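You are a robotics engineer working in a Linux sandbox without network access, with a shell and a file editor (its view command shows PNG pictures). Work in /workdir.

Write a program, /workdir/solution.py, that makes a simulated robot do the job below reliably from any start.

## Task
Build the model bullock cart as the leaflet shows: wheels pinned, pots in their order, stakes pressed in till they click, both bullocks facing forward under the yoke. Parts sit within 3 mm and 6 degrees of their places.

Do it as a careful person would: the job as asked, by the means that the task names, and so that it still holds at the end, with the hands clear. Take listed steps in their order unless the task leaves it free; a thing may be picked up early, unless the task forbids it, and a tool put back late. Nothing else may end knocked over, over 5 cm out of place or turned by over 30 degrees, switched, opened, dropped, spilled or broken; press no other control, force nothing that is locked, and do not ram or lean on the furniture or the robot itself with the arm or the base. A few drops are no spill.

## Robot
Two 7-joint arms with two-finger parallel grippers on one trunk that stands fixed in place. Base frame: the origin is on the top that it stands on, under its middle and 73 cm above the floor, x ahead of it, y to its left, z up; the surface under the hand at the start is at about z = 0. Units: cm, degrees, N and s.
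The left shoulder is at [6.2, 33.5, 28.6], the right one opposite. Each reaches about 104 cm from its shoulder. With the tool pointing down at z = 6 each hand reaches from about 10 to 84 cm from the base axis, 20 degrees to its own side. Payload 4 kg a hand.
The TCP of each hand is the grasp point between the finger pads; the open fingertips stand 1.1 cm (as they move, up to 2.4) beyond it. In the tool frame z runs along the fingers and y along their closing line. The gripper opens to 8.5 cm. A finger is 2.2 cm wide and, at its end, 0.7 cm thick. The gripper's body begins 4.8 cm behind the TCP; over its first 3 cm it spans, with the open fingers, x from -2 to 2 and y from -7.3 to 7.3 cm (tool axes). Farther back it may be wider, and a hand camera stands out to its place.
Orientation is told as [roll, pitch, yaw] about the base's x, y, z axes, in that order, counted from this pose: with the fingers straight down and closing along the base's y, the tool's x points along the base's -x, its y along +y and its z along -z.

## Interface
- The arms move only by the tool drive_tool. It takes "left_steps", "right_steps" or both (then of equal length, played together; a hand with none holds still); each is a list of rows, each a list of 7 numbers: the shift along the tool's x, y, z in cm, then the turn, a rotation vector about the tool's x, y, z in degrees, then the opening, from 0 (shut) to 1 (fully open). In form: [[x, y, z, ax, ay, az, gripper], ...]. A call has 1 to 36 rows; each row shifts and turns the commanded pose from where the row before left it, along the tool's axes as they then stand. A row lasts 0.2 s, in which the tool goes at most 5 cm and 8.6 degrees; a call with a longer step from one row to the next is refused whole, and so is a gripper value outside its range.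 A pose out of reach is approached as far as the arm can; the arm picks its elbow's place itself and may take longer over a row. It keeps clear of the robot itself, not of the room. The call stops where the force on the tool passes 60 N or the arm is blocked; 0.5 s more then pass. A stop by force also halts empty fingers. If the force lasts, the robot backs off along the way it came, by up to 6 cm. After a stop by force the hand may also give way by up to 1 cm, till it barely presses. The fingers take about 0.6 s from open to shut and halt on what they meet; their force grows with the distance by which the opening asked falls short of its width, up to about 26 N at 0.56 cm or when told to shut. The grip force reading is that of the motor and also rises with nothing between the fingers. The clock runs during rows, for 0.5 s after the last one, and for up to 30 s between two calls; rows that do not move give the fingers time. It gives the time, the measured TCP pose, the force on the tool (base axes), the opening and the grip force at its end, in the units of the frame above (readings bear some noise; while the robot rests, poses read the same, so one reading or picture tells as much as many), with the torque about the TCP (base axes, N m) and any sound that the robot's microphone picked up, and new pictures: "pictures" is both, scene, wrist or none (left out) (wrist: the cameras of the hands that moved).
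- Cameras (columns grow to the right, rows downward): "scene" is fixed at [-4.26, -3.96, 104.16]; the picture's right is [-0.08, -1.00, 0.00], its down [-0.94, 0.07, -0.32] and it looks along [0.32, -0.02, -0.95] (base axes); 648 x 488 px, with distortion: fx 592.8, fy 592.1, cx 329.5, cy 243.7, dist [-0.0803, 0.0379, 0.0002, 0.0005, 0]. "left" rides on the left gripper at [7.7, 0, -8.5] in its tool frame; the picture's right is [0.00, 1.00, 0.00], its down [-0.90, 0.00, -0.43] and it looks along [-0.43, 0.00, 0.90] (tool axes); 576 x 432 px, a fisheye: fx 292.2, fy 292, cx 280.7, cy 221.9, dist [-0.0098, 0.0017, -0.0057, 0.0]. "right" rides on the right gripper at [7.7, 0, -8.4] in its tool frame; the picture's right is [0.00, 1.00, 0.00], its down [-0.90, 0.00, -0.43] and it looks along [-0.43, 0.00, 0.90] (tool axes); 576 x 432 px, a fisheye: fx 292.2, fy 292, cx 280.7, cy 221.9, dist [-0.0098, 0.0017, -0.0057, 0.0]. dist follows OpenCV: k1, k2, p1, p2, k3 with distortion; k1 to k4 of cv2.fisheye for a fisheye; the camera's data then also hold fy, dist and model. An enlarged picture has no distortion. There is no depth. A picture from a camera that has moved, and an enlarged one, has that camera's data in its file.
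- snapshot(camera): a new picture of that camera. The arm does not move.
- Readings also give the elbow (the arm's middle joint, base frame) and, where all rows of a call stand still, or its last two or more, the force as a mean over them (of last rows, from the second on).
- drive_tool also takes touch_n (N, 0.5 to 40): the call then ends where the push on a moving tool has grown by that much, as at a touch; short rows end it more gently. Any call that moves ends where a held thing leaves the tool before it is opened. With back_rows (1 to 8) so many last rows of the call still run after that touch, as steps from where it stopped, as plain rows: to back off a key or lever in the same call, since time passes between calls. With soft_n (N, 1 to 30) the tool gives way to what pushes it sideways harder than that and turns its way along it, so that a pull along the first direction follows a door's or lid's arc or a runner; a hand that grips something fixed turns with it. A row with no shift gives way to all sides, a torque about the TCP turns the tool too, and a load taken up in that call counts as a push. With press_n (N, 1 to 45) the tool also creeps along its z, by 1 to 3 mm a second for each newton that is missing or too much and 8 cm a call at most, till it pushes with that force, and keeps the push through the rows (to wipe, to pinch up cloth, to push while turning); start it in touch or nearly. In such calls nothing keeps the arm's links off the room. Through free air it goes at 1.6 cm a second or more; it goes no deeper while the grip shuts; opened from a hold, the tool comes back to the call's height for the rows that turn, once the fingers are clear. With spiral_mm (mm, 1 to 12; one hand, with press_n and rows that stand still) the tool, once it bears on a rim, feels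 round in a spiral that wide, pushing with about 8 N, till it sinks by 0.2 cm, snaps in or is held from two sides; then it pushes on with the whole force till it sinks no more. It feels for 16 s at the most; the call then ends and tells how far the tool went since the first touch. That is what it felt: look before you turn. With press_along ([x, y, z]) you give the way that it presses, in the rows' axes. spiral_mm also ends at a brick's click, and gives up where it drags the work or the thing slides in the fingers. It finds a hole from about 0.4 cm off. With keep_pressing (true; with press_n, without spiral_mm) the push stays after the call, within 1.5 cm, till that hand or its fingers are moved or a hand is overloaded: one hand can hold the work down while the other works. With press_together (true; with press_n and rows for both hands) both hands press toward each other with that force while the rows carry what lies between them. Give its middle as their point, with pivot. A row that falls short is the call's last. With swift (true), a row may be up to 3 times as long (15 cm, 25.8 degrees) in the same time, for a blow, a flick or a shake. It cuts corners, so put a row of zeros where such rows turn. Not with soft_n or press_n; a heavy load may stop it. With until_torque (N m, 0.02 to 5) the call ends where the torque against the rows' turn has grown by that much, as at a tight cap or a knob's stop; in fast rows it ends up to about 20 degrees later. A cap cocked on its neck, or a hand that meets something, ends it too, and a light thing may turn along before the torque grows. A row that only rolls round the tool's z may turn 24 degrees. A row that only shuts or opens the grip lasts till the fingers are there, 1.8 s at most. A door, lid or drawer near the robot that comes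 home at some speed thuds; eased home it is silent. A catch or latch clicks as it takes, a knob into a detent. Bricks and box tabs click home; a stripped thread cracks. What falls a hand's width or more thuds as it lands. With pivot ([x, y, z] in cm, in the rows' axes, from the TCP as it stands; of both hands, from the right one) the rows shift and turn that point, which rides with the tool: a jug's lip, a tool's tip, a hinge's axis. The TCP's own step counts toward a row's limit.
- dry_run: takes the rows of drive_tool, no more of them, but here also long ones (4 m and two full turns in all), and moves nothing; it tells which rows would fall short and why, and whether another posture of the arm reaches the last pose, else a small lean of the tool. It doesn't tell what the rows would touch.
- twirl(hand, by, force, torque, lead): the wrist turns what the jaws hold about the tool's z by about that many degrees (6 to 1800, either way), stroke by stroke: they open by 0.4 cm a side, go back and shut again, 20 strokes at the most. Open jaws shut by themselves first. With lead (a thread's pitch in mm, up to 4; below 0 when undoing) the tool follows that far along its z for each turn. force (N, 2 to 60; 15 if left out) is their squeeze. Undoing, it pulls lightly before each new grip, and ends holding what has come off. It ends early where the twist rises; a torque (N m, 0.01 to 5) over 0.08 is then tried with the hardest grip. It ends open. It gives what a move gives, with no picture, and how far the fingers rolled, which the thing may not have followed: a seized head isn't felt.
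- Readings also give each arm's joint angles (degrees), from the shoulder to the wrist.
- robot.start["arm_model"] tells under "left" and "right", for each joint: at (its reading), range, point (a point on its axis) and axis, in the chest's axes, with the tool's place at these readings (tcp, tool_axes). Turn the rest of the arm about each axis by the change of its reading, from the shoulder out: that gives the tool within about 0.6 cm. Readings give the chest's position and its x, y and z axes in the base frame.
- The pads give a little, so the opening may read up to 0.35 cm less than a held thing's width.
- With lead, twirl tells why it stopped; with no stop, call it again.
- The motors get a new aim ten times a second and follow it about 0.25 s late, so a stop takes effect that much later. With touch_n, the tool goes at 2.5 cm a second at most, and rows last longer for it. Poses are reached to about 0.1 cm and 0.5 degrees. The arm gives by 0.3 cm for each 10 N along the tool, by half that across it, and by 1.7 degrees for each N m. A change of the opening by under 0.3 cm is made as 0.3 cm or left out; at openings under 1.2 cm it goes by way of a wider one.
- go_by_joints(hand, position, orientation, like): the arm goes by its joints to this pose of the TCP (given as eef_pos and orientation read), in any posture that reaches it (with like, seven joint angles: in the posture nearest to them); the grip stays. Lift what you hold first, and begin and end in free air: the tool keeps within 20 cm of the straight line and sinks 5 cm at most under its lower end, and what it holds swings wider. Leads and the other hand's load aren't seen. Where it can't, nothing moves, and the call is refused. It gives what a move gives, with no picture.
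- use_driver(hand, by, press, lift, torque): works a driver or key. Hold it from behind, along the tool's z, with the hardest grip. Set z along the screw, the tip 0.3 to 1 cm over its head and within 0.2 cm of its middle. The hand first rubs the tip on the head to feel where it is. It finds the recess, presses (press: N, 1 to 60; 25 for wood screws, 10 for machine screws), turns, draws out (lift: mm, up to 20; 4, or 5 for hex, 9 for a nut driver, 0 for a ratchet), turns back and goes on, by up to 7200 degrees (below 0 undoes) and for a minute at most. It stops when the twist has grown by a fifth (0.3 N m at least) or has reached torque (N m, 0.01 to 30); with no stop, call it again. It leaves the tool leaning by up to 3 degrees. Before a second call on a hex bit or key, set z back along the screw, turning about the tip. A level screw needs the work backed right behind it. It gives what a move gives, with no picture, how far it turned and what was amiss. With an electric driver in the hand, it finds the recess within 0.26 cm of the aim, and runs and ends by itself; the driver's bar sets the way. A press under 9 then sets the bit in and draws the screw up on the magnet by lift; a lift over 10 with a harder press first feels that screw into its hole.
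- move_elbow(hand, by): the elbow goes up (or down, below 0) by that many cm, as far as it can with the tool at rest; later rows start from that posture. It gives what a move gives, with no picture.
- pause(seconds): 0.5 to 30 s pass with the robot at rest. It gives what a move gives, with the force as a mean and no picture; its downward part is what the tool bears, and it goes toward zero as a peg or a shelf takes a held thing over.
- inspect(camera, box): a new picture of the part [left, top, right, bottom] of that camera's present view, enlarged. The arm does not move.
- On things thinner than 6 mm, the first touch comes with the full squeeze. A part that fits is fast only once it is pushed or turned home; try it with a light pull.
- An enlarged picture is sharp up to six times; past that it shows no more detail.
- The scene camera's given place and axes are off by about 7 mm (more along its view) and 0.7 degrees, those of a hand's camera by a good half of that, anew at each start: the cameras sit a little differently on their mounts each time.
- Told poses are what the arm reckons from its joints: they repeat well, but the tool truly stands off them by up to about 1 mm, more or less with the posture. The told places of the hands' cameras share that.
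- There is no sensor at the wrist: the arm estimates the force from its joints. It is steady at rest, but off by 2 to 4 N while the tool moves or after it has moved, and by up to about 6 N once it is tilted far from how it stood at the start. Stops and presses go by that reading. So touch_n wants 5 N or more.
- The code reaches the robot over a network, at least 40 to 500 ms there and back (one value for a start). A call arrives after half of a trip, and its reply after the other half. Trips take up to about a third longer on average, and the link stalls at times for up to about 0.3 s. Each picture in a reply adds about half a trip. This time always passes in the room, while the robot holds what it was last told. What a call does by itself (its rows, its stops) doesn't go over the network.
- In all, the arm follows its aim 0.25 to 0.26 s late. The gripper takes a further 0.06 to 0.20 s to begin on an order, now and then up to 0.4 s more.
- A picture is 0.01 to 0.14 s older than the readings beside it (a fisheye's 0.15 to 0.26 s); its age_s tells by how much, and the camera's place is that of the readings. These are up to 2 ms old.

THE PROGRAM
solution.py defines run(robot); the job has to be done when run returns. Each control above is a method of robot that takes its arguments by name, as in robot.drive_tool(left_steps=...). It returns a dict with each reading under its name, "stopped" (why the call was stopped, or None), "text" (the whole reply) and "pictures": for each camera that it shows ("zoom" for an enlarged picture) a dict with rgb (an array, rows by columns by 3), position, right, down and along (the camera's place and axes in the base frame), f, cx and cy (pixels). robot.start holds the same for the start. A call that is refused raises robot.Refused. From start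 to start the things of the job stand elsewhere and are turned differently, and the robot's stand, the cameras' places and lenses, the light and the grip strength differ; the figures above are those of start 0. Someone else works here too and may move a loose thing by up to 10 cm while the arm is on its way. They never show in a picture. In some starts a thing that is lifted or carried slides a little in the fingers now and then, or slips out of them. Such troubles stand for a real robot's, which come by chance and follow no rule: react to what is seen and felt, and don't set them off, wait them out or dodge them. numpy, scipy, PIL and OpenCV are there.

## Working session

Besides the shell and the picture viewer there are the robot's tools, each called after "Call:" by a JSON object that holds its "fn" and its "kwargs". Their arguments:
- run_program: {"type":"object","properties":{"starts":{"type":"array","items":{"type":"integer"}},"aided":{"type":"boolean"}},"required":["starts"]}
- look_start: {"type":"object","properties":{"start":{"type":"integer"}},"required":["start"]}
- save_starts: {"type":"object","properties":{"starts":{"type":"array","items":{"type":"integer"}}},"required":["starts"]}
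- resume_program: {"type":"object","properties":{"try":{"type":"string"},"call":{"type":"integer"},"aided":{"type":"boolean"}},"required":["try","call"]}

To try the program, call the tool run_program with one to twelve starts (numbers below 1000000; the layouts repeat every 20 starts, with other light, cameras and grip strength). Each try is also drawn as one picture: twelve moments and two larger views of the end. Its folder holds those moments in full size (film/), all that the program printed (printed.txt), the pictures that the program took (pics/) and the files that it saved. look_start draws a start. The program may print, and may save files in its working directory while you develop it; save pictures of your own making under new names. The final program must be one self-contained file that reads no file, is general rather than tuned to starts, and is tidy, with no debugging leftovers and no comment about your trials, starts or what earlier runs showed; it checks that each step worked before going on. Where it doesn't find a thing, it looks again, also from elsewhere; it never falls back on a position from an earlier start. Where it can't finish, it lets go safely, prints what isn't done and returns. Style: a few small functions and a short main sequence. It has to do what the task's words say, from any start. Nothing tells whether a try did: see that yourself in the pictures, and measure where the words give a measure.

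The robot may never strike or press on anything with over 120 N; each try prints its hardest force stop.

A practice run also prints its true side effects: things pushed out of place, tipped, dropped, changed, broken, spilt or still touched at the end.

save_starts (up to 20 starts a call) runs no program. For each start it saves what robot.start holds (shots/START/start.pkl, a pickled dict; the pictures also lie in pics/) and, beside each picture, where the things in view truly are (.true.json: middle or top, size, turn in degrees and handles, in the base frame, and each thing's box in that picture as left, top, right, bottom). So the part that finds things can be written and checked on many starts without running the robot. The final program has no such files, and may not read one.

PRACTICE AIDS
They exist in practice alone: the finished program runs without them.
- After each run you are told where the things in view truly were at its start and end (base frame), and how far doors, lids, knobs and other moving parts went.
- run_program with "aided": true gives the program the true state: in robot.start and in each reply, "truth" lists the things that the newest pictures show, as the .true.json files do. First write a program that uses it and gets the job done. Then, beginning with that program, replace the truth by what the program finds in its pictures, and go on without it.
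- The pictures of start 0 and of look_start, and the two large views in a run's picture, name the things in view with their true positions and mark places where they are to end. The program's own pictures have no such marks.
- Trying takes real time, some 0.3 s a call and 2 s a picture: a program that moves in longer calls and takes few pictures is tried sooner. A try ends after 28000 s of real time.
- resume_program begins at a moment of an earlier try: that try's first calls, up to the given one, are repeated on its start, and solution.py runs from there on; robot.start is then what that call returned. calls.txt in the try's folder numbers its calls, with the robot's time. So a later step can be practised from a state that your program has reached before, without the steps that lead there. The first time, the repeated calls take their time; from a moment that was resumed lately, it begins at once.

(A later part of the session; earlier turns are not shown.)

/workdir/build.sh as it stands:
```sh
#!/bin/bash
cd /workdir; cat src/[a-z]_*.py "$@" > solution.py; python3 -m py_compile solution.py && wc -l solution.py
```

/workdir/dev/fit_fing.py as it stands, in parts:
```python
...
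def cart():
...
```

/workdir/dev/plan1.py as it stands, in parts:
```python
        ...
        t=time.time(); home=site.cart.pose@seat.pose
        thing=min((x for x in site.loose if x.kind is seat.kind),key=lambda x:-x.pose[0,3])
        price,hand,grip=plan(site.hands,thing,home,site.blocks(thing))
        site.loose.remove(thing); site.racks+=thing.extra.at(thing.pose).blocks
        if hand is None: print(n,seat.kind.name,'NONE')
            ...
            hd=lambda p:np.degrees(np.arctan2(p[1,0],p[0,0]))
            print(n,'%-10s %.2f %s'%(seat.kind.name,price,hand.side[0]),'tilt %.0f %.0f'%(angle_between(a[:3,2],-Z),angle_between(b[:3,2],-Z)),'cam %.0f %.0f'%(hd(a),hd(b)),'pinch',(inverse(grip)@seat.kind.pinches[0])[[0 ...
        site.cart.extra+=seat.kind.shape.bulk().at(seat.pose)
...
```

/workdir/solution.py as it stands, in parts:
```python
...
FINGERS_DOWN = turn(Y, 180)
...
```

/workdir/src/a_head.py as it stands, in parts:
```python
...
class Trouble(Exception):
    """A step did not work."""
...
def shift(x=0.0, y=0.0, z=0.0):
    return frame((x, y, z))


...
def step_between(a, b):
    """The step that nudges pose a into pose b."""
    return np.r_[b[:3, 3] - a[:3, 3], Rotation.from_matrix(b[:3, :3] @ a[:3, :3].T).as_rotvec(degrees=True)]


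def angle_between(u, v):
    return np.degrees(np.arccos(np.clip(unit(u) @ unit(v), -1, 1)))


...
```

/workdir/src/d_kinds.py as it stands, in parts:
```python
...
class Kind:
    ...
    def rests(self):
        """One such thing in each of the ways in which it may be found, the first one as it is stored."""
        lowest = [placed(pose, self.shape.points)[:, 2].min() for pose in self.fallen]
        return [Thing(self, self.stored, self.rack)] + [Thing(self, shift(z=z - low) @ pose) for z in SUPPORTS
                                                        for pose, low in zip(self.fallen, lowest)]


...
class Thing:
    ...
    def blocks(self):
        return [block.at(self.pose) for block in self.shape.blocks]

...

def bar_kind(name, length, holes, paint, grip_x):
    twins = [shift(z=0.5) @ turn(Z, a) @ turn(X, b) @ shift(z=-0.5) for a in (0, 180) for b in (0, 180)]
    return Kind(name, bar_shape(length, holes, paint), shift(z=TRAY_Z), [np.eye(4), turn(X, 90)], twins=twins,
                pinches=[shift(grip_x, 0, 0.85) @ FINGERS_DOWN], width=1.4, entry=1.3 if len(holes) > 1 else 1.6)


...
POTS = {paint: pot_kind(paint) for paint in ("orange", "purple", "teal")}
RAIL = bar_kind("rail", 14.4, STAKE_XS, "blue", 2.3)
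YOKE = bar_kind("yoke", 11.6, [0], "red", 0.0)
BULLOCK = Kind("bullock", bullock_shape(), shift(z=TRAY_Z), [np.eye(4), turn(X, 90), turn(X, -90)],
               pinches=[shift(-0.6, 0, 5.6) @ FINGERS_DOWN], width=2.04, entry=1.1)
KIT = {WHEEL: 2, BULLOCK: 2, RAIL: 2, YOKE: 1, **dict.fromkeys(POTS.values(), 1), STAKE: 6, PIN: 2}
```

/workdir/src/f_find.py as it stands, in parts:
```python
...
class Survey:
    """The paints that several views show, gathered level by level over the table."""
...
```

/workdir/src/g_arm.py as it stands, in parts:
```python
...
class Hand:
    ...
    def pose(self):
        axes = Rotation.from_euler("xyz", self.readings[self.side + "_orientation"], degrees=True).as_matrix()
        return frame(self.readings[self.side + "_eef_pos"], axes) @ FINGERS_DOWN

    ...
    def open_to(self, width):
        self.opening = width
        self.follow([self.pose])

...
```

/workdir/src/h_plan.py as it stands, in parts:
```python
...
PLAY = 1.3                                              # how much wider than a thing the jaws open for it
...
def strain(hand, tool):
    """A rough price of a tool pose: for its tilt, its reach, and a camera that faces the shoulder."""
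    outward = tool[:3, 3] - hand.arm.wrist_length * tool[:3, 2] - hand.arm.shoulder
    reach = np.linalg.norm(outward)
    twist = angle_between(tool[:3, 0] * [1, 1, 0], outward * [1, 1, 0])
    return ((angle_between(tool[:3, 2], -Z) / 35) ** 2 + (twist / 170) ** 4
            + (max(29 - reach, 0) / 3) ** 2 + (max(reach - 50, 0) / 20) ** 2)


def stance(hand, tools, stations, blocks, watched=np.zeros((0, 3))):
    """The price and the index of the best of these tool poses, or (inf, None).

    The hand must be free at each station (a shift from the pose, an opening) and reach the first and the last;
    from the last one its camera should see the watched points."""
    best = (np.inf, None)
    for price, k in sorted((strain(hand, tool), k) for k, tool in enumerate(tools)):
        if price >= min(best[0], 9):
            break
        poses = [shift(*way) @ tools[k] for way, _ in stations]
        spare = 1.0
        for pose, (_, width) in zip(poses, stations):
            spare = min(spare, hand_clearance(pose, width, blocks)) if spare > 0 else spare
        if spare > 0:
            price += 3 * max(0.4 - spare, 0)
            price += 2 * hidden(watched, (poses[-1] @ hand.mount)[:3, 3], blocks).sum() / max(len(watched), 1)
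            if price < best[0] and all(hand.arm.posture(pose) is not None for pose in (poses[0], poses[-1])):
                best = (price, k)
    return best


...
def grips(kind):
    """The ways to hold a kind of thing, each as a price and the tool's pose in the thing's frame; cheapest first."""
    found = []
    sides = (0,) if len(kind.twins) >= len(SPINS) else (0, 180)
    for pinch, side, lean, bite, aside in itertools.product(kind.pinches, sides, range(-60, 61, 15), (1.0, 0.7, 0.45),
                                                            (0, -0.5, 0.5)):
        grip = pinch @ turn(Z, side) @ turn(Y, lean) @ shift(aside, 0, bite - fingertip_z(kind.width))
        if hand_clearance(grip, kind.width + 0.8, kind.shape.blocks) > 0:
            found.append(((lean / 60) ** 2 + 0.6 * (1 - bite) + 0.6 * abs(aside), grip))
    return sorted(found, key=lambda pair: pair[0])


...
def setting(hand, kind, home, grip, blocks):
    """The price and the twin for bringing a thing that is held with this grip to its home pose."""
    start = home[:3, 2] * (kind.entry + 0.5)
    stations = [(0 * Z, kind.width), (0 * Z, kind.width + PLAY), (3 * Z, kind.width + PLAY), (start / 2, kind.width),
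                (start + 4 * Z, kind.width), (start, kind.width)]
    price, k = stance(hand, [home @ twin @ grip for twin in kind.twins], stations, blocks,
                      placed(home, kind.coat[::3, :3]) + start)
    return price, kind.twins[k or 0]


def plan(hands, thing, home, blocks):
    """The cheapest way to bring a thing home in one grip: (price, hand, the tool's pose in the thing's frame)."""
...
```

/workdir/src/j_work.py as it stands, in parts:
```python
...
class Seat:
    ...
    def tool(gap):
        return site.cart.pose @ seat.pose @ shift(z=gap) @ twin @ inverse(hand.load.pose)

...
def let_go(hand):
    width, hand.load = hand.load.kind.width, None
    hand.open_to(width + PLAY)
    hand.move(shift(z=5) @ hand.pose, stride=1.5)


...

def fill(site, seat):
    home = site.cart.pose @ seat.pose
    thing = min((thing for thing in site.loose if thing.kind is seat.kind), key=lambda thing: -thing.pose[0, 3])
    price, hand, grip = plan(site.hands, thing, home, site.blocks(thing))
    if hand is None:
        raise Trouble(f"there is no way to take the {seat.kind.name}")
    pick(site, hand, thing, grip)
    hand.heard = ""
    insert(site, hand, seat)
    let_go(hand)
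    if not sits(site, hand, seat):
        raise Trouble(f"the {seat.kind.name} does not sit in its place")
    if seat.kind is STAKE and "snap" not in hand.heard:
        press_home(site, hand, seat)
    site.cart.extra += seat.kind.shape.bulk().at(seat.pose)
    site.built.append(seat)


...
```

```bash
cd /workdir && python3 - <<'E'
s=open('src/d_kinds.py').read()
s=s.replace('def bar_kind(name, length, holes, paint, grip_x):','def bar_kind(name, length, holes, paint, pinch_xs):')
s=s.replace('pinches=[shift(grip_x, 0, 0.85) @ FINGERS_DOWN], width=1.4, entry=1.3 if len(holes) > 1 else 1.6)','pinches=[shift(x, 0, 0.9) @ FINGERS_DOWN for x in pinch_xs], width=1.4,\n                entry=1.3 if len(holes) > 1 else 1.6)')
s=s.replace('"blue", 2.3)','"blue", (2.3, 6.4))').replace('"red", 0.0)','"red", [0])')
open('src/d_kinds.py','w').write(s)
s=open('src/h_plan.py').read()
s=s.replace('''    """A rough price of a tool pose: for its tilt, its reach, and a camera that faces the shoulder."""''','''    """A rough price of a tool pose: for its tilt, its reach, a camera facing the shoulder, and reaching across."""''')
s=s.replace('''    return ((angle_between(tool[:3, 2], -Z) / 35) ** 2 + (twist / 170) ** 4
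            + (max(29 - reach, 0) / 3) ** 2 + (max(reach - 50, 0) / 20) ** 2)
''','''    across = -tool[1, 3] * np.sign(hand.arm.shoulder[1])
    excess = np.array([(29 - reach) / 3, (reach - 55) / 20, (across - 12) / 15]).clip(0)
    return (angle_between(tool[:3, 2], -Z) / 35) ** 2 + (twist / 170) ** 4 + excess @ excess
''')
s=s.replace('''    for pinch, side, lean, bite, aside in itertools.product(kind.pinches, sides, range(-60, 61, 15), (1.0, 0.7, 0.45),
                                                            (0, -0.5, 0.5)):''','''    for (rank, pinch), side, lean, bite, aside in itertools.product(
            enumerate(kind.pinches), sides, range(-60, 61, 15), (1.0, 0.7, 0.45), (0, -0.5, 0.5)):''')
s=s.replace("found.append(((lean / 60) ** 2 +","found.append((0.7 * rank + (lean / 60) ** 2 +")
s=s.replace("price += 3 * max(0.4 - spare, 0)","price += 3 * max(0.2 - spare, 0)")
s=s.replace('''stations = [(0 * Z, kind.width), (0 * Z, kind.width + PLAY), (3 * Z, kind.width + PLAY), (start / 2, kind.width),''','''stations = [(0 * Z, kind.width), (0 * Z, kind.width + 0.8), (3 * Z, kind.width + 0.8), (start / 2, kind.width),''')
open('src/h_plan.py','w').write(s)
s=open('src/j_work.py').read()
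s=s.replace("hand.open_to(width + PLAY)\n","hand.open_to(width + 0.8)\n")
open('src/j_work.py','w').write(s)
E
sed -i "s/'pinch',(inverse(grip)@seat.kind.pinches\[0\])\[\[0,2\],3\]-\[0,fingertip_z(seat.kind.width)\]/'tip',placed(grip,[0,0,fingertip_z(seat.kind.width)])/" dev/plan1.py; python3 dev/plan1.py 0 9 | grep -v pot
```

```text
0 wheel      0.00 l tilt 0 0 cam -5 -90 tip [ 0.   3.1 -0. ] 0.1s
0 wheel      0.19 l tilt 15 0 cam -5 -90 tip [ 0.8   2.99 -0.  ] 0.0s
0 linchpin   0.91 l tilt 15 15 cam -20 180 tip [-0.11  0.03  0.47] 2.3s
0 linchpin   0.77 l tilt 15 15 cam -20 -0 tip [-0.11  0.03  0.47] 1.1s
0 stake      0.00 l tilt 0 0 cam -5 -45 tip [-0.   0.   1.3] 0.0s
0 stake      0.25 l tilt 0 0 cam -5 -0 tip [-0.   0.   1.3] 0.1s
0 stake      0.45 l tilt 15 15 cam -5 -135 tip [-0.26  0.    1.33] 0.2s
0 stake      0.43 l tilt 15 15 cam -5 -0 tip [-0.26  0.    1.33] 0.2s
0 stake      1.19 l tilt 15 15 cam -5 -0 tip [-0.26  0.    1.33] 1.6s
0 stake      1.74 l tilt 30 30 cam -5 -0 tip [-0.5   0.    1.43] 2.7s
0 rail       0.76 r tilt 15 15 cam 0 90 tip [ 2.18 -0.    0.47] 0.6s
0 rail       1.54 r tilt 15 15 cam 0 90 tip [ 6.28 -0.    0.47] 2.0s
0 bullock    1.78 r tilt 15 15 cam 0 -90 tip [-0.86 -0.    4.63] 1.8s
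0 bullock    1.04 r tilt 15 15 cam 0 -90 tip [-0.86 -0.    4.63] 1.4s
0 yoke       0.60 r tilt 0 0 cam 90 -0 tip [-0.   0.   0.2] 0.3s
9 wheel      0.00 l tilt 0 0 cam -4 -82 tip [ 0.   3.1 -0. ] 0.0s
9 wheel      0.11 l tilt 0 0 cam -4 -82 tip [ 0.   3.1 -0. ] 0.0s
9 linchpin   0.84 l tilt 15 15 cam -34 -172 tip [-0.1   0.06  0.47] 2.0s
9 linchpin   0.78 l tilt 15 15 cam -49 8 tip [-0.08  0.08  0.47] 1.2s
9 stake      0.00 l tilt 0 0 cam -19 -37 tip [-0.   0.   1.3] 0.1s
9 stake      0.15 l tilt 0 0 cam -19 -172 tip [-0.   0.   1.3] 0.1s
9 stake      0.45 l tilt 15 15 cam -19 -127 tip [-0.25  0.07  1.33] 0.2s
9 stake      0.44 l tilt 15 15 cam -34 8 tip [-0.22  0.13  1.33] 0.2s
9 stake      0.62 r tilt 0 0 cam 71 8 tip [-0.  -0.   1.3] 0.4s
9 stake      0.64 r tilt 0 0 cam 86 -7 tip [-0.  -0.   1.3] 0.4s
9 rail       0.76 r tilt 15 15 cam 0 98 tip [ 2.18 -0.    0.47] 0.4s
9 rail       1.46 r tilt 15 15 cam 0 98 tip [ 6.28 -0.    0.47] 1.7s
9 bullock NONE
9 bullock    1.77 r tilt 30 30 cam 0 -82 tip [-1.1  -0.    4.73] 1.5s
9 yoke       0.42 r tilt 0 0 cam -90 8 tip [0.   0.   0.45] 0.3s
1032 30.950021001608388
```

```bash
cd /workdir && python3 - <<'E'
s=open('src/d_kinds.py').read()
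s=s.replace("pinches=[shift(-0.6, 0, 5.6) @ FINGERS_DOWN], width=2.04","pinches=[shift(x, 0, z) @ FINGERS_DOWN for x, z in ((-0.6, 5.7), (2.4, 6.2), (4.3, 5.7))], width=2.0")
open('src/d_kinds.py','w').write(s)
s=open('src/j_work.py').read()
s=s.replace('''def fill(site, seat):
    home = site.cart.pose @ seat.pose
    thing = min((thing for thing in site.loose if thing.kind is seat.kind), key=lambda thing: -thing.pose[0, 3])
    price, hand, grip = plan(site.hands, thing, home, site.blocks(thing))
    if hand is None:
        raise Trouble(f"there is no way to take the {seat.kind.name}")
''','''def choose(site, seat):
    """Which part to take for a seat, with which hand and grip."""
    best = (np.inf, None, None, None)
    for thing in sorted((thing for thing in site.loose if thing.kind is seat.kind), key=lambda thing: -thing.pose[0, 3]):
        if best[0] > 1.2:
            way = plan(site.hands, thing, site.cart.pose @ seat.pose, site.blocks(thing))
            best = min(best, (*way, thing), key=lambda way: way[0])
    if best[1] is None:
        raise Trouble(f"there is no way to take the {seat.kind.name}")
    return best[1:]


def fill(site, seat):
    hand, grip, thing = choose(site, seat)
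''')
open('src/j_work.py','w').write(s)
s=open('dev/plan1.py').read()
s=s.replace('''        thing=min((x for x in site.loose if x.kind is seat.kind),key=lambda x:-x.pose[0,3])
        price,hand,grip=plan(site.hands,thing,home,site.blocks(thing))
''','''        hand,grip,thing=choose(site,seat); price=plan([hand],thing,home,site.blocks(thing))[0]
''')
open('dev/plan1.py','w').write(s)
E
python3 dev/plan1.py 9 2 4| grep -E "bullock|rail"
cat > dev/wrap.py <<'E'


# ---- development wrapper (not part of the final program)
import pickle as _pk, time as _time, traceback as _tb
np.set_printoptions(precision=2, suppress=True, linewidth=200)
class _Spy:
    def __init__(s, robot):
        s._r = robot; s.start = robot.start; s.Refused = robot.Refused; s.n = 0; s.truth = robot.start.get('truth')
        s.f = open('replies.pkl', 'wb'); _pk.dump(dict(robot.start), s.f)
    def __getattr__(s, name):
        def call(**a):
            r = getattr(s._r, name)(**a); s.n += 1
            _pk.dump((name, a, dict(r)), s.f); s.f.flush()
            if r.get('truth'): s.truth = r['truth']
            side = 'left' if 'left_steps' in a else 'right' if 'right_steps' in a else a.get('hand') or a.get('camera')
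            heard = [l for l in r['text'].splitlines() if l.startswith('heard')]
            if name == 'drive_tool':
                o = {k: v for k, v in a.items() if not k.endswith('steps')}
                _log(f"   #{s.n} {side[0]} {len(a[side+'_steps'])}r", o or '', np.array(r[side+'_eef_pos']), np.array(r[side+'_orientation']), 'F', np.array(r[side+'_ft_force']), 'w', r[side+'_width'], r['stopped'] or '', *heard)
            else: _log(f"   #{s.n} {name} {side}", r.get('stopped') or '', *heard)
            return r
        return call
_LOG = []
def _log(*a):
    if not _LOG: _LOG.append(open('log.txt', 'w'))
    print(*a, file=_LOG[0], flush=True)
def _wrap(name, show):
    f = globals()[name]
    def g(*a, **k):
        r = f(*a, **k); show(r, *a, **k); return r
    globals()[name] = g
_wrap('fit', lambda r, views, thing, *a, **k: None if _QUIET else _log(f"  fit {thing.kind.name} mark {r[0]:.2f} at", r[1].pose[:3, 3], 'step', step_between(thing.pose, r[1].pose)))
_QUIET = []
_find0 = Survey.find
def _find(self, rests, count, *a, **k):
    _QUIET.append(1); t = _time.time(); r = _find0(self, rests, count, *a, **k); _QUIET.pop()
    _log('  find', rests[0].kind.name, len(rests), [(round(getattr(x, 'mark', -1), 2), x.pose[:3, 3].round(1).tolist()) for x in r[:count + 1]], '%.1fs' % (_time.time() - t)); return r
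Survey.find = _find
_fill0 = fill
def fill(site, seat):
    _log('== fill', seat.kind.name, seat.pose[:3, 3], 'call', _SPY[0].n); return _fill0(site, seat)
_run0, _SPY = run, []
def run(robot):
    _SPY[:] = [_Spy(robot)]
    try: _run0(_SPY[0])
    except Exception: 
        _log(_tb.format_exc()); print(_tb.format_exc()[-600:])
E
./build.sh dev/wrap.py
```

```text
9 rail       0.76 r tilt 15 15 cam 0 98 tip [ 2.18 -0.    0.47] 0.8s
9 rail       1.46 r tilt 15 15 cam 0 98 tip [ 6.28 -0.    0.47] 2.8s
1221 solution.pyTraceback (most recent call last):
  File "/workdir/dev/plan1.py", line 12, in <module>
    hand,grip,thing=choose(site,seat); price=plan([hand],thing,home,site.blocks(thing))[0]
                    ~~~~~~^^^^^^^^^^^
  File "src", line 1149, in choose
Trouble: there is no way to take the bullock
```

Call:
{"fn": "run_program", "kwargs": {"starts": [0], "aided": true}}

```text
start 0: the program ran to its end; ended at 411 s after 252 calls; force stops 0; side effects: cart stake5 is still touched; picture: runs/009_start0/film.png
truly, at the start (base frame, cm): cart body middle [30.3, -5.1, 4.8], turned -90.0 degrees; cart wheel middle [21.7, 20.5, 5.1], turned -5.0 degrees; brass linchpin middle [27.0, 25.5, 2.2], turned -5.0 degrees; side rail middle [26.8, -42.2, 1.1], turned 0.0 degrees; toy bullock middle [25.4, -33.4, 5.1], turned 0.0 degrees; cart wheel middle [35.7, 19.2, 5.1], turned -5.0 degrees; brass linchpin middle [31.4, 25.1, 2.2], turned -5.0 degrees; side rail middle [26.8, -38.0, 1.1], turned 0.0 degrees; toy bullock middle [25.4, -28.2, 5.1], turned 0.0 degrees; orange pot middle [42.3, -29.0, 3.1], turned 0.0 degrees; purple pot middle [42.3, -41.4, 3.1], turned 0.0 degrees; teal pot middle [42.3, -35.2, 3.1], turned 0.0 degrees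; red yoke middle [37.4, -32.7, 1.1], turned 0.0 degrees; yellow stake middle [18.9, 33.0, 3.5], turned -5.0 degrees; yellow stake middle [23.3, 32.6, 3.5], turned -5.0 degrees; yellow stake middle [27.6, 32.2, 3.5], turned -5.0 degrees
truly, at the end (base frame, cm): cart body middle [30.1, -5.2, 4.8], turned -89.0 degrees; cart wheel middle [35.9, 3.4, 6.3], turned -89.0 degrees; brass linchpin middle [37.7, 3.4, 6.8], turned -7.0 degrees; side rail middle [26.8, -42.2, 1.1], turned 0.0 degrees; toy bullock middle [25.4, -33.4, 5.1], turned 0.0 degrees; cart wheel middle [24.3, 3.3, 6.3], turned -89.0 degrees; brass linchpin middle [22.4, 3.2, 6.7], turned 176.0 degrees; side rail middle [26.8, -38.0, 1.1], turned 0.0 degrees; toy bullock middle [25.4, -28.2, 5.1], turned 0.0 degrees; orange pot middle [30.0, 7.9, 10.2], turned 60.0 degrees; purple pot middle [30.0, 3.3, 10.2], turned 77.0 degrees; teal pot middle [30.1, -1.3, 10.2], turned 61.0 degrees; red yoke middle [37.4, -32.7, 1.1], turned 0.0 degrees; yellow stake middle [18.9, 33.0, 3.5], turned -5.0 degrees; yellow stake middle [23.3, 32.6, 3.5], turned -5.0 degrees; yellow stake middle [27.6, 32.2, 3.5], turned -5.0 degrees
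ll
    _log('== fill', seat.kind.name, seat.pose[:3, 3], 'call', _SPY[0].n); return _fill0(site, seat)
                                                                                 ~~~~~~^^^^^^^^^^^^
  File "solution.py", line 1157, in fill
    insert(site, hand, seat)
    ~~~~~~^^^^^^^^^^^^^^^^^^
  File "solution.py", line 1096, in insert
    check_load(site, hand, views)
    ~~~~~~~~~~^^^^^^^^^^^^^^^^^^^
  File "solution.py", line 1083, in check_load
    raise Trouble(f"the {hand.load.kind.name} cannot be made out in the hand")
<run_path>.Trouble: the stake cannot be made out in the hand
```

```bash
cd /workdir && wc -l src/*; L=runs/009_start0/log.txt; grep -E "find" $L | cut -c1-220; awk '/== fill/{c++} c==1||c==3' $L | cut -c1-170; awk '/== fill/{c++} c==8' $L | grep -v "^  File\|^    [a-z~]" | cut -c1-170
```

```text
   62 src/a_head.py
  136 src/b_shape.py
  109 src/c_parts.py
  102 src/d_kinds.py
  164 src/e_view.py
   80 src/f_find.py
  134 src/g_arm.py
  133 src/h_plan.py
  111 src/i_site.py
  143 src/j_work.py
 1174 total
  find cart 1 [(np.float64(0.75), [29.7, 3.6, 0.4])] 0.9s
  find leaflet 1 [(np.float64(0.74), [47.5, -5.7, 0.0]), (np.float64(0.34), [68.2, -1.4, 0.0])] 0.6s
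  find leaflet 1 [(np.float64(0.98), [48.1, -5.8, -0.1]), (np.float64(0.74), [48.0, -1.4, -0.1])] 1.8s
  find wheel 1 [(np.float64(0.66), [35.7, 19.2, 5.0]), (np.float64(0.65), [21.8, 20.5, 5.0]), (np.float64(0.04), [21.8, 20.0, 5.1])] 3.6s
  find bullock 1 [(np.float64(0.47), [23.4, -28.1, 0.5]), (np.float64(0.26), [23.4, -33.3, 0.5])] 2.2s
  find rail 1 [(np.float64(0.81), [26.8, -42.1, 0.6]), (np.float64(0.74), [26.8, -38.0, 0.5]), (np.float64(0.04), [30.9, -43.9, 0.6])] 1.9s
  find yoke 1 [(np.float64(0.74), [37.4, -32.7, 0.5]), (np.float64(0.02), [20.4, 26.3, 0.6])] 1.3s
  find orange pot 1 [(np.float64(0.66), [42.3, -29.0, 0.5]), (np.float64(0.05), [52.9, -39.8, 0.6])] 1.3s
  find purple pot 1 [(np.float64(0.54), [42.2, -41.4, 0.6])] 1.0s
  find teal pot 1 [(np.float64(0.66), [42.3, -35.2, 0.5])] 1.0s
  find stake 1 [(np.float64(0.78), [32.1, 31.8, 1.4]), (np.float64(0.75), [18.9, 33.0, 1.4]), (np.float64(0.73), [36.4, 31.3, 1.4]), (np.float64(0.72), [27.7, 32.2, 1.4]), (np.float64(0.71), [40.8, 30.9, 1.4]), (np.float
  find linchpin 1 [(np.float64(0.72), [31.4, 25.1, 2.4]), (np.float64(0.69), [27.1, 25.4, 2.4])] 0.2s
== fill wheel [ 0.  -5.7  6.2] call 65
   #66 l 1r  [25.24 32.98 23.98] [ -0.2  -0.5 179.9] F [ 0.  -0.4 -0.1] w 2.36 
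   #67 l 10r  [35.68 19.23 15.6 ] [  0.   -0.1 174.7] F [1.1 0.4 0.7] w 2.39 
   #68 l 1r  [35.78 19.28 15.7 ] [  0.    0.1 174.7] F [0.9 0.2 0.2] w 2.39 
   #69 snapshot left 
  fit wheel mark 0.78 at [35.7  19.22  4.96] step [-0.    0.01 -0.   -0.01  0.    0.31]
   #70 l 2r  [35.72 19.18 12.58] [  0.    0.  175.2] F [-0.8 -0.6  0.9] w 2.39 
   #71 l 4r {'touch_n': 9} [35.68 19.2  10.68] [  0.    0.1 175.2] F [1.4 0.  1.4] w 2.36 
   #72 l 1r  [35.68 19.2  10.68] [  0.    0.1 175.2] F [1.4 0.1 1.4] w 1.01 
   #73 l 4r  [35.61 19.23 13.64] [  0.    0.1 175.2] F [ 1.9 -0.8  0.3] w 1.01 
   #74 l 3r  [35.66 19.23 21.6 ] [  0.    0.1 175.2] F [ 0.5  0.5 -0.9] w 1.01 
   #75 l 12r  [19.84  3.47 21.39] [ 0.1 -0.2 90.2] F [ 1.9 -0.2  0.6] w 1.01 
   #76 snapshot left 
  fit wheel mark 0.57 at [-0.13  0.    5.89] step [-0.13  0.    0.23 -0.08  1.96 -0.09]
  fit cart mark 0.93 at [30.26  3.48 -0.04] step [ 0.04  0.02 -0.08  0.14 -0.04 -0.01]
   #77 l 7r  [19.88  3.04 12.06] [-0.3 -1.7 90.1] F [1.5 0.  0.5] w 1.01 
   #78 snapshot left 
   #79 inspect left 
  fit wheel mark 0.52 at [-0.11  0.01  5.78] step [ 0.01  0.01 -0.11  0.35  2.56  0.02]
  fit cart mark 0.92 at [30.24  3.5  -0.03] step [-0.01  0.02 -0.07  0.12 -0.1   0.01]
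   #80 l 1r  [20.32  2.87 11.9 ] [ 0.4 -4.7 90.1] F [ 0.9 -1.4  0.2] w 1.01 
   #81 l 1r  [20.31  2.88 11.92] [ 0.4 -4.7 90. ] F [ 1.  -1.4  0.2] w 1.01 
   #82 l 1r  [20.29  2.8  11.91] [-0.1 -4.7 90.1] F [ 1.8 -0.7  0.6] w 1.01 
   #83 l 1r  [20.19  2.94 11.89] [-0.1 -4.6 90.1] F [ 2.3 -0.5  0.7] w 1.01 
   #84 l 1r  [20.29  2.78 11.98] [ 0.4 -4.7 90.6] F [ 1.2  0.  -0.1] w 1.01 
   #85 l 1r  [20.28  2.9  11.88] [ 0.4 -4.7 90. ] F [1.7 0.4 0. ] w 1.01 
   #86 l 18r {'touch_n': 8} [24.53  2.89 11.85] [ 0.1 -4.8 90.1] F [-0.8  2.3  0.5] w 1.01 
   #87 l 1r  [24.54  2.89 11.84] [ 0.1 -4.8 90.1] F [ 1.   1.2 -0.3] w 1.84 
   #88 l 4r  [24.57  2.88 16.89] [ 0.1 -4.7 90.2] F [ 1.3  1.3 -0.2] w 1.84 
   #89 snapshot left 
  fit cart mark 0.90 at [30.24  3.5   0.02] step [ 0.   -0.   -0.02  0.08 -0.03  0.05]
  fit wheel mark 0.52 at [24.55  3.44  6.21] step [ 0.01 -0.02 -0.   -0.01 -0.53 -1.08]
== fill linchpin [ 0.   -7.65  6.8 ] call 113
   #114 l 1r  [35.99  3.29 17.  ] [ 0.3 -0.8 90.5] F [0.8 0.2 0.8] w 2.52 
   #115 l 15r  [32.03 25.03 14.73] [ -0.2 -15.1 178.7] F [-0.3 -1.2 -0.1] w 2.52 
   #116 l 2r  [31.94 25.02 10.36] [ -0.2 -15.3 178.7] F [-0.1 -1.1 -0.7] w 2.52 
   #117 snapshot left 
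  fit linchpin mark 0.94 at [31.37 25.12  2.38] step [-0.07  0.06 -0.   -0.    0.    0.16]
   #118 l 2r  [31.98 25.06  7.26] [  0.2 -14.9 178.9] F [-0.1 -1.3 -0.6] w 2.52 
   #119 l 4r {'touch_n': 9} [31.89 25.09  5.37] [  0.1 -14.8 178.8] F [ 0.7 -0.8 -0.7] w 2.52 
   #120 l 1r  [31.9  25.1   5.39] [  0.1 -14.8 178.9] F [ 0.9 -0.9 -0.4] w 1.12 
   #121 l 4r  [31.97 25.18  8.42] [  0.2 -14.8 178.9] F [ 1.7  0.4 -1.2] w 1.12 
   #122 l 3r  [31.92 25.14 16.57] [  0.2 -14.8 178.8] F [ 0.5  0.2 -0.2] w 1.12 
   #123 l 24r  [21.92  3.19 16.58] [  0.2 -15.    0.7] F [0.9 0.1 2.3] w 1.12 
   #124 snapshot left 
  fit linchpin mark 0.63 at [ 0.26 -0.01  3.11] step [ 0.03 -0.01  0.13  0.08  1.08 -0.03]
  fit cart mark 0.91 at [30.11  3.33  0.01] step [ 0.03 -0.06 -0.03  0.12 -0.04 -0.1 ]
   #125 l 4r  [21.91  3.29 11.87] [  0.3 -16.1   0.4] F [0.2 0.4 1.5] w 1.12 
   #126 snapshot left 
   #127 inspect left 
  fit linchpin mark 0.43 at [0.24 0.   3.14] step [-0.02  0.01  0.03 -0.03 -0.72  0.  ]
  fit cart mark 0.89 at [30.11  3.31 -0.03] step [ 0.01 -0.02 -0.07  0.08 -0.02 -0.05]
   #128 l 1r  [21.84  3.19 11.73] [  0.3 -15.6   0.4] F [0.7 1.  0.7] w 1.12 
   #129 l 1r  [21.87  3.3  11.74] [  0.1 -15.3   0.1] F [0.9 0.2 1.4] w 1.12 
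   #130 l 1r  [21.86  3.19 11.61] [  0.1 -15.3   0.1] F [0.5 0.7 1.2] w 1.12 
   #131 l 1r  [21.83  3.31 11.69] [  0.1 -15.3   0.6] F [0.5 0.5 1.3] w 1.12 
   #132 l 1r  [21.87  3.21 11.61] [  0.1 -15.3   0.1] F [1.6 0.2 1.1] w 1.12 
   #133 l 1r  [21.86  3.25 11.71] [  0.  -15.6   0.5] F [ 1.3 -0.1  1.6] w 1.12 
   #134 l 8r {'touch_n': 8} [21.86  3.19  9.92] [  0.  -15.5   0.5] F [1.2 1.2 2.4] w 1.12 stopped in row 8 (left hand): the force on the tool changed by as much as was a
   #135 l 1r  [21.86  3.19  9.92] [  0.  -15.5   0.5] F [1.5 1.2 2.1] w 2.03 
   #136 l 4r  [21.89  3.22 14.91] [  0.  -15.6   0.5] F [0.1 0.4 1.1] w 2.03 
   #137 snapshot left 
  fit cart mark 0.89 at [30.11  3.31  0.  ] step [-0.01 -0.   -0.04  0.1   0.05  0.02]
  fit linchpin mark 0.35 at [22.46  3.12  6.79] step [-0.01 -0.13 -0.02  0.75 -0.17 -0.05]
== fill stake [-6.  -3.2  8.4] call 239
   #240 r 1r  [30.09 -1.26 18.76] [  -0.2    0.1 -119.3] F [-2.7  0.3  0.5] w 3.31 
   #241 r 20r  [ 29.74 -46.01  32.06] [ -0.1   0.4 179.6] F [-0.5 -0.2  0.1] w 3.31 
   #242 l 1r  [29.84 45.97 32.16] [  -0.3    0.  -179.8] F [ 1.6 -1.3  0.3] w 2.52 
   #243 l 11r  [40.77 30.75 16.74] [  0.3  -0.1 168.7] F [0.7 1.  1.1] w 2.52 
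   #244 l 3r  [40.81 30.93 10.22] [ -0.2   0.1 168.3] F [-0.4 -0.4  1.4] w 2.52 
   #245 snapshot left 
  fit stake mark 0.61 at [40.84 30.99  1.43] step [ 0.03  0.11 -0.    0.06 -0.    0.74]
   #246 l 1r  [40.81 31.02  7.32] [ -0.1  -0.2 169.3] F [0.9 1.2 1.6] w 2.52 
   #247 l 5r {'touch_n': 9} [40.88 30.96  5.29] [ -0.2   0.2 169.4] F [1.3 0.6 1.4] w 2.52 
   #248 l 1r  [40.91 30.96  5.31] [ -0.2   0.2 169.4] F [1.4 0.7 1.4] w 1.21 
   #249 l 3r  [40.86 30.97  8.32] [ -0.2   0.2 169.5] F [ 1.5 -0.4 -0.3] w 1.21 
   #250 l 4r  [40.92 30.98 18.7 ] [ -0.2   0.3 169.4] F [ 1.2 -0.5  0. ] w 1.21 
   #251 l 10r  [26.76  9.3  18.81] [  0.4  -0.1 135.7] F [ 1.2 -1.5  0.4] w 1.21 
   #252 snapshot left 
  fit stake mark 0.23 at [-0.18 -0.01  3.85] step [-0.18 -0.01 -0.01 -0.08 -7.25  0.01]
Traceback (most recent call last):
```

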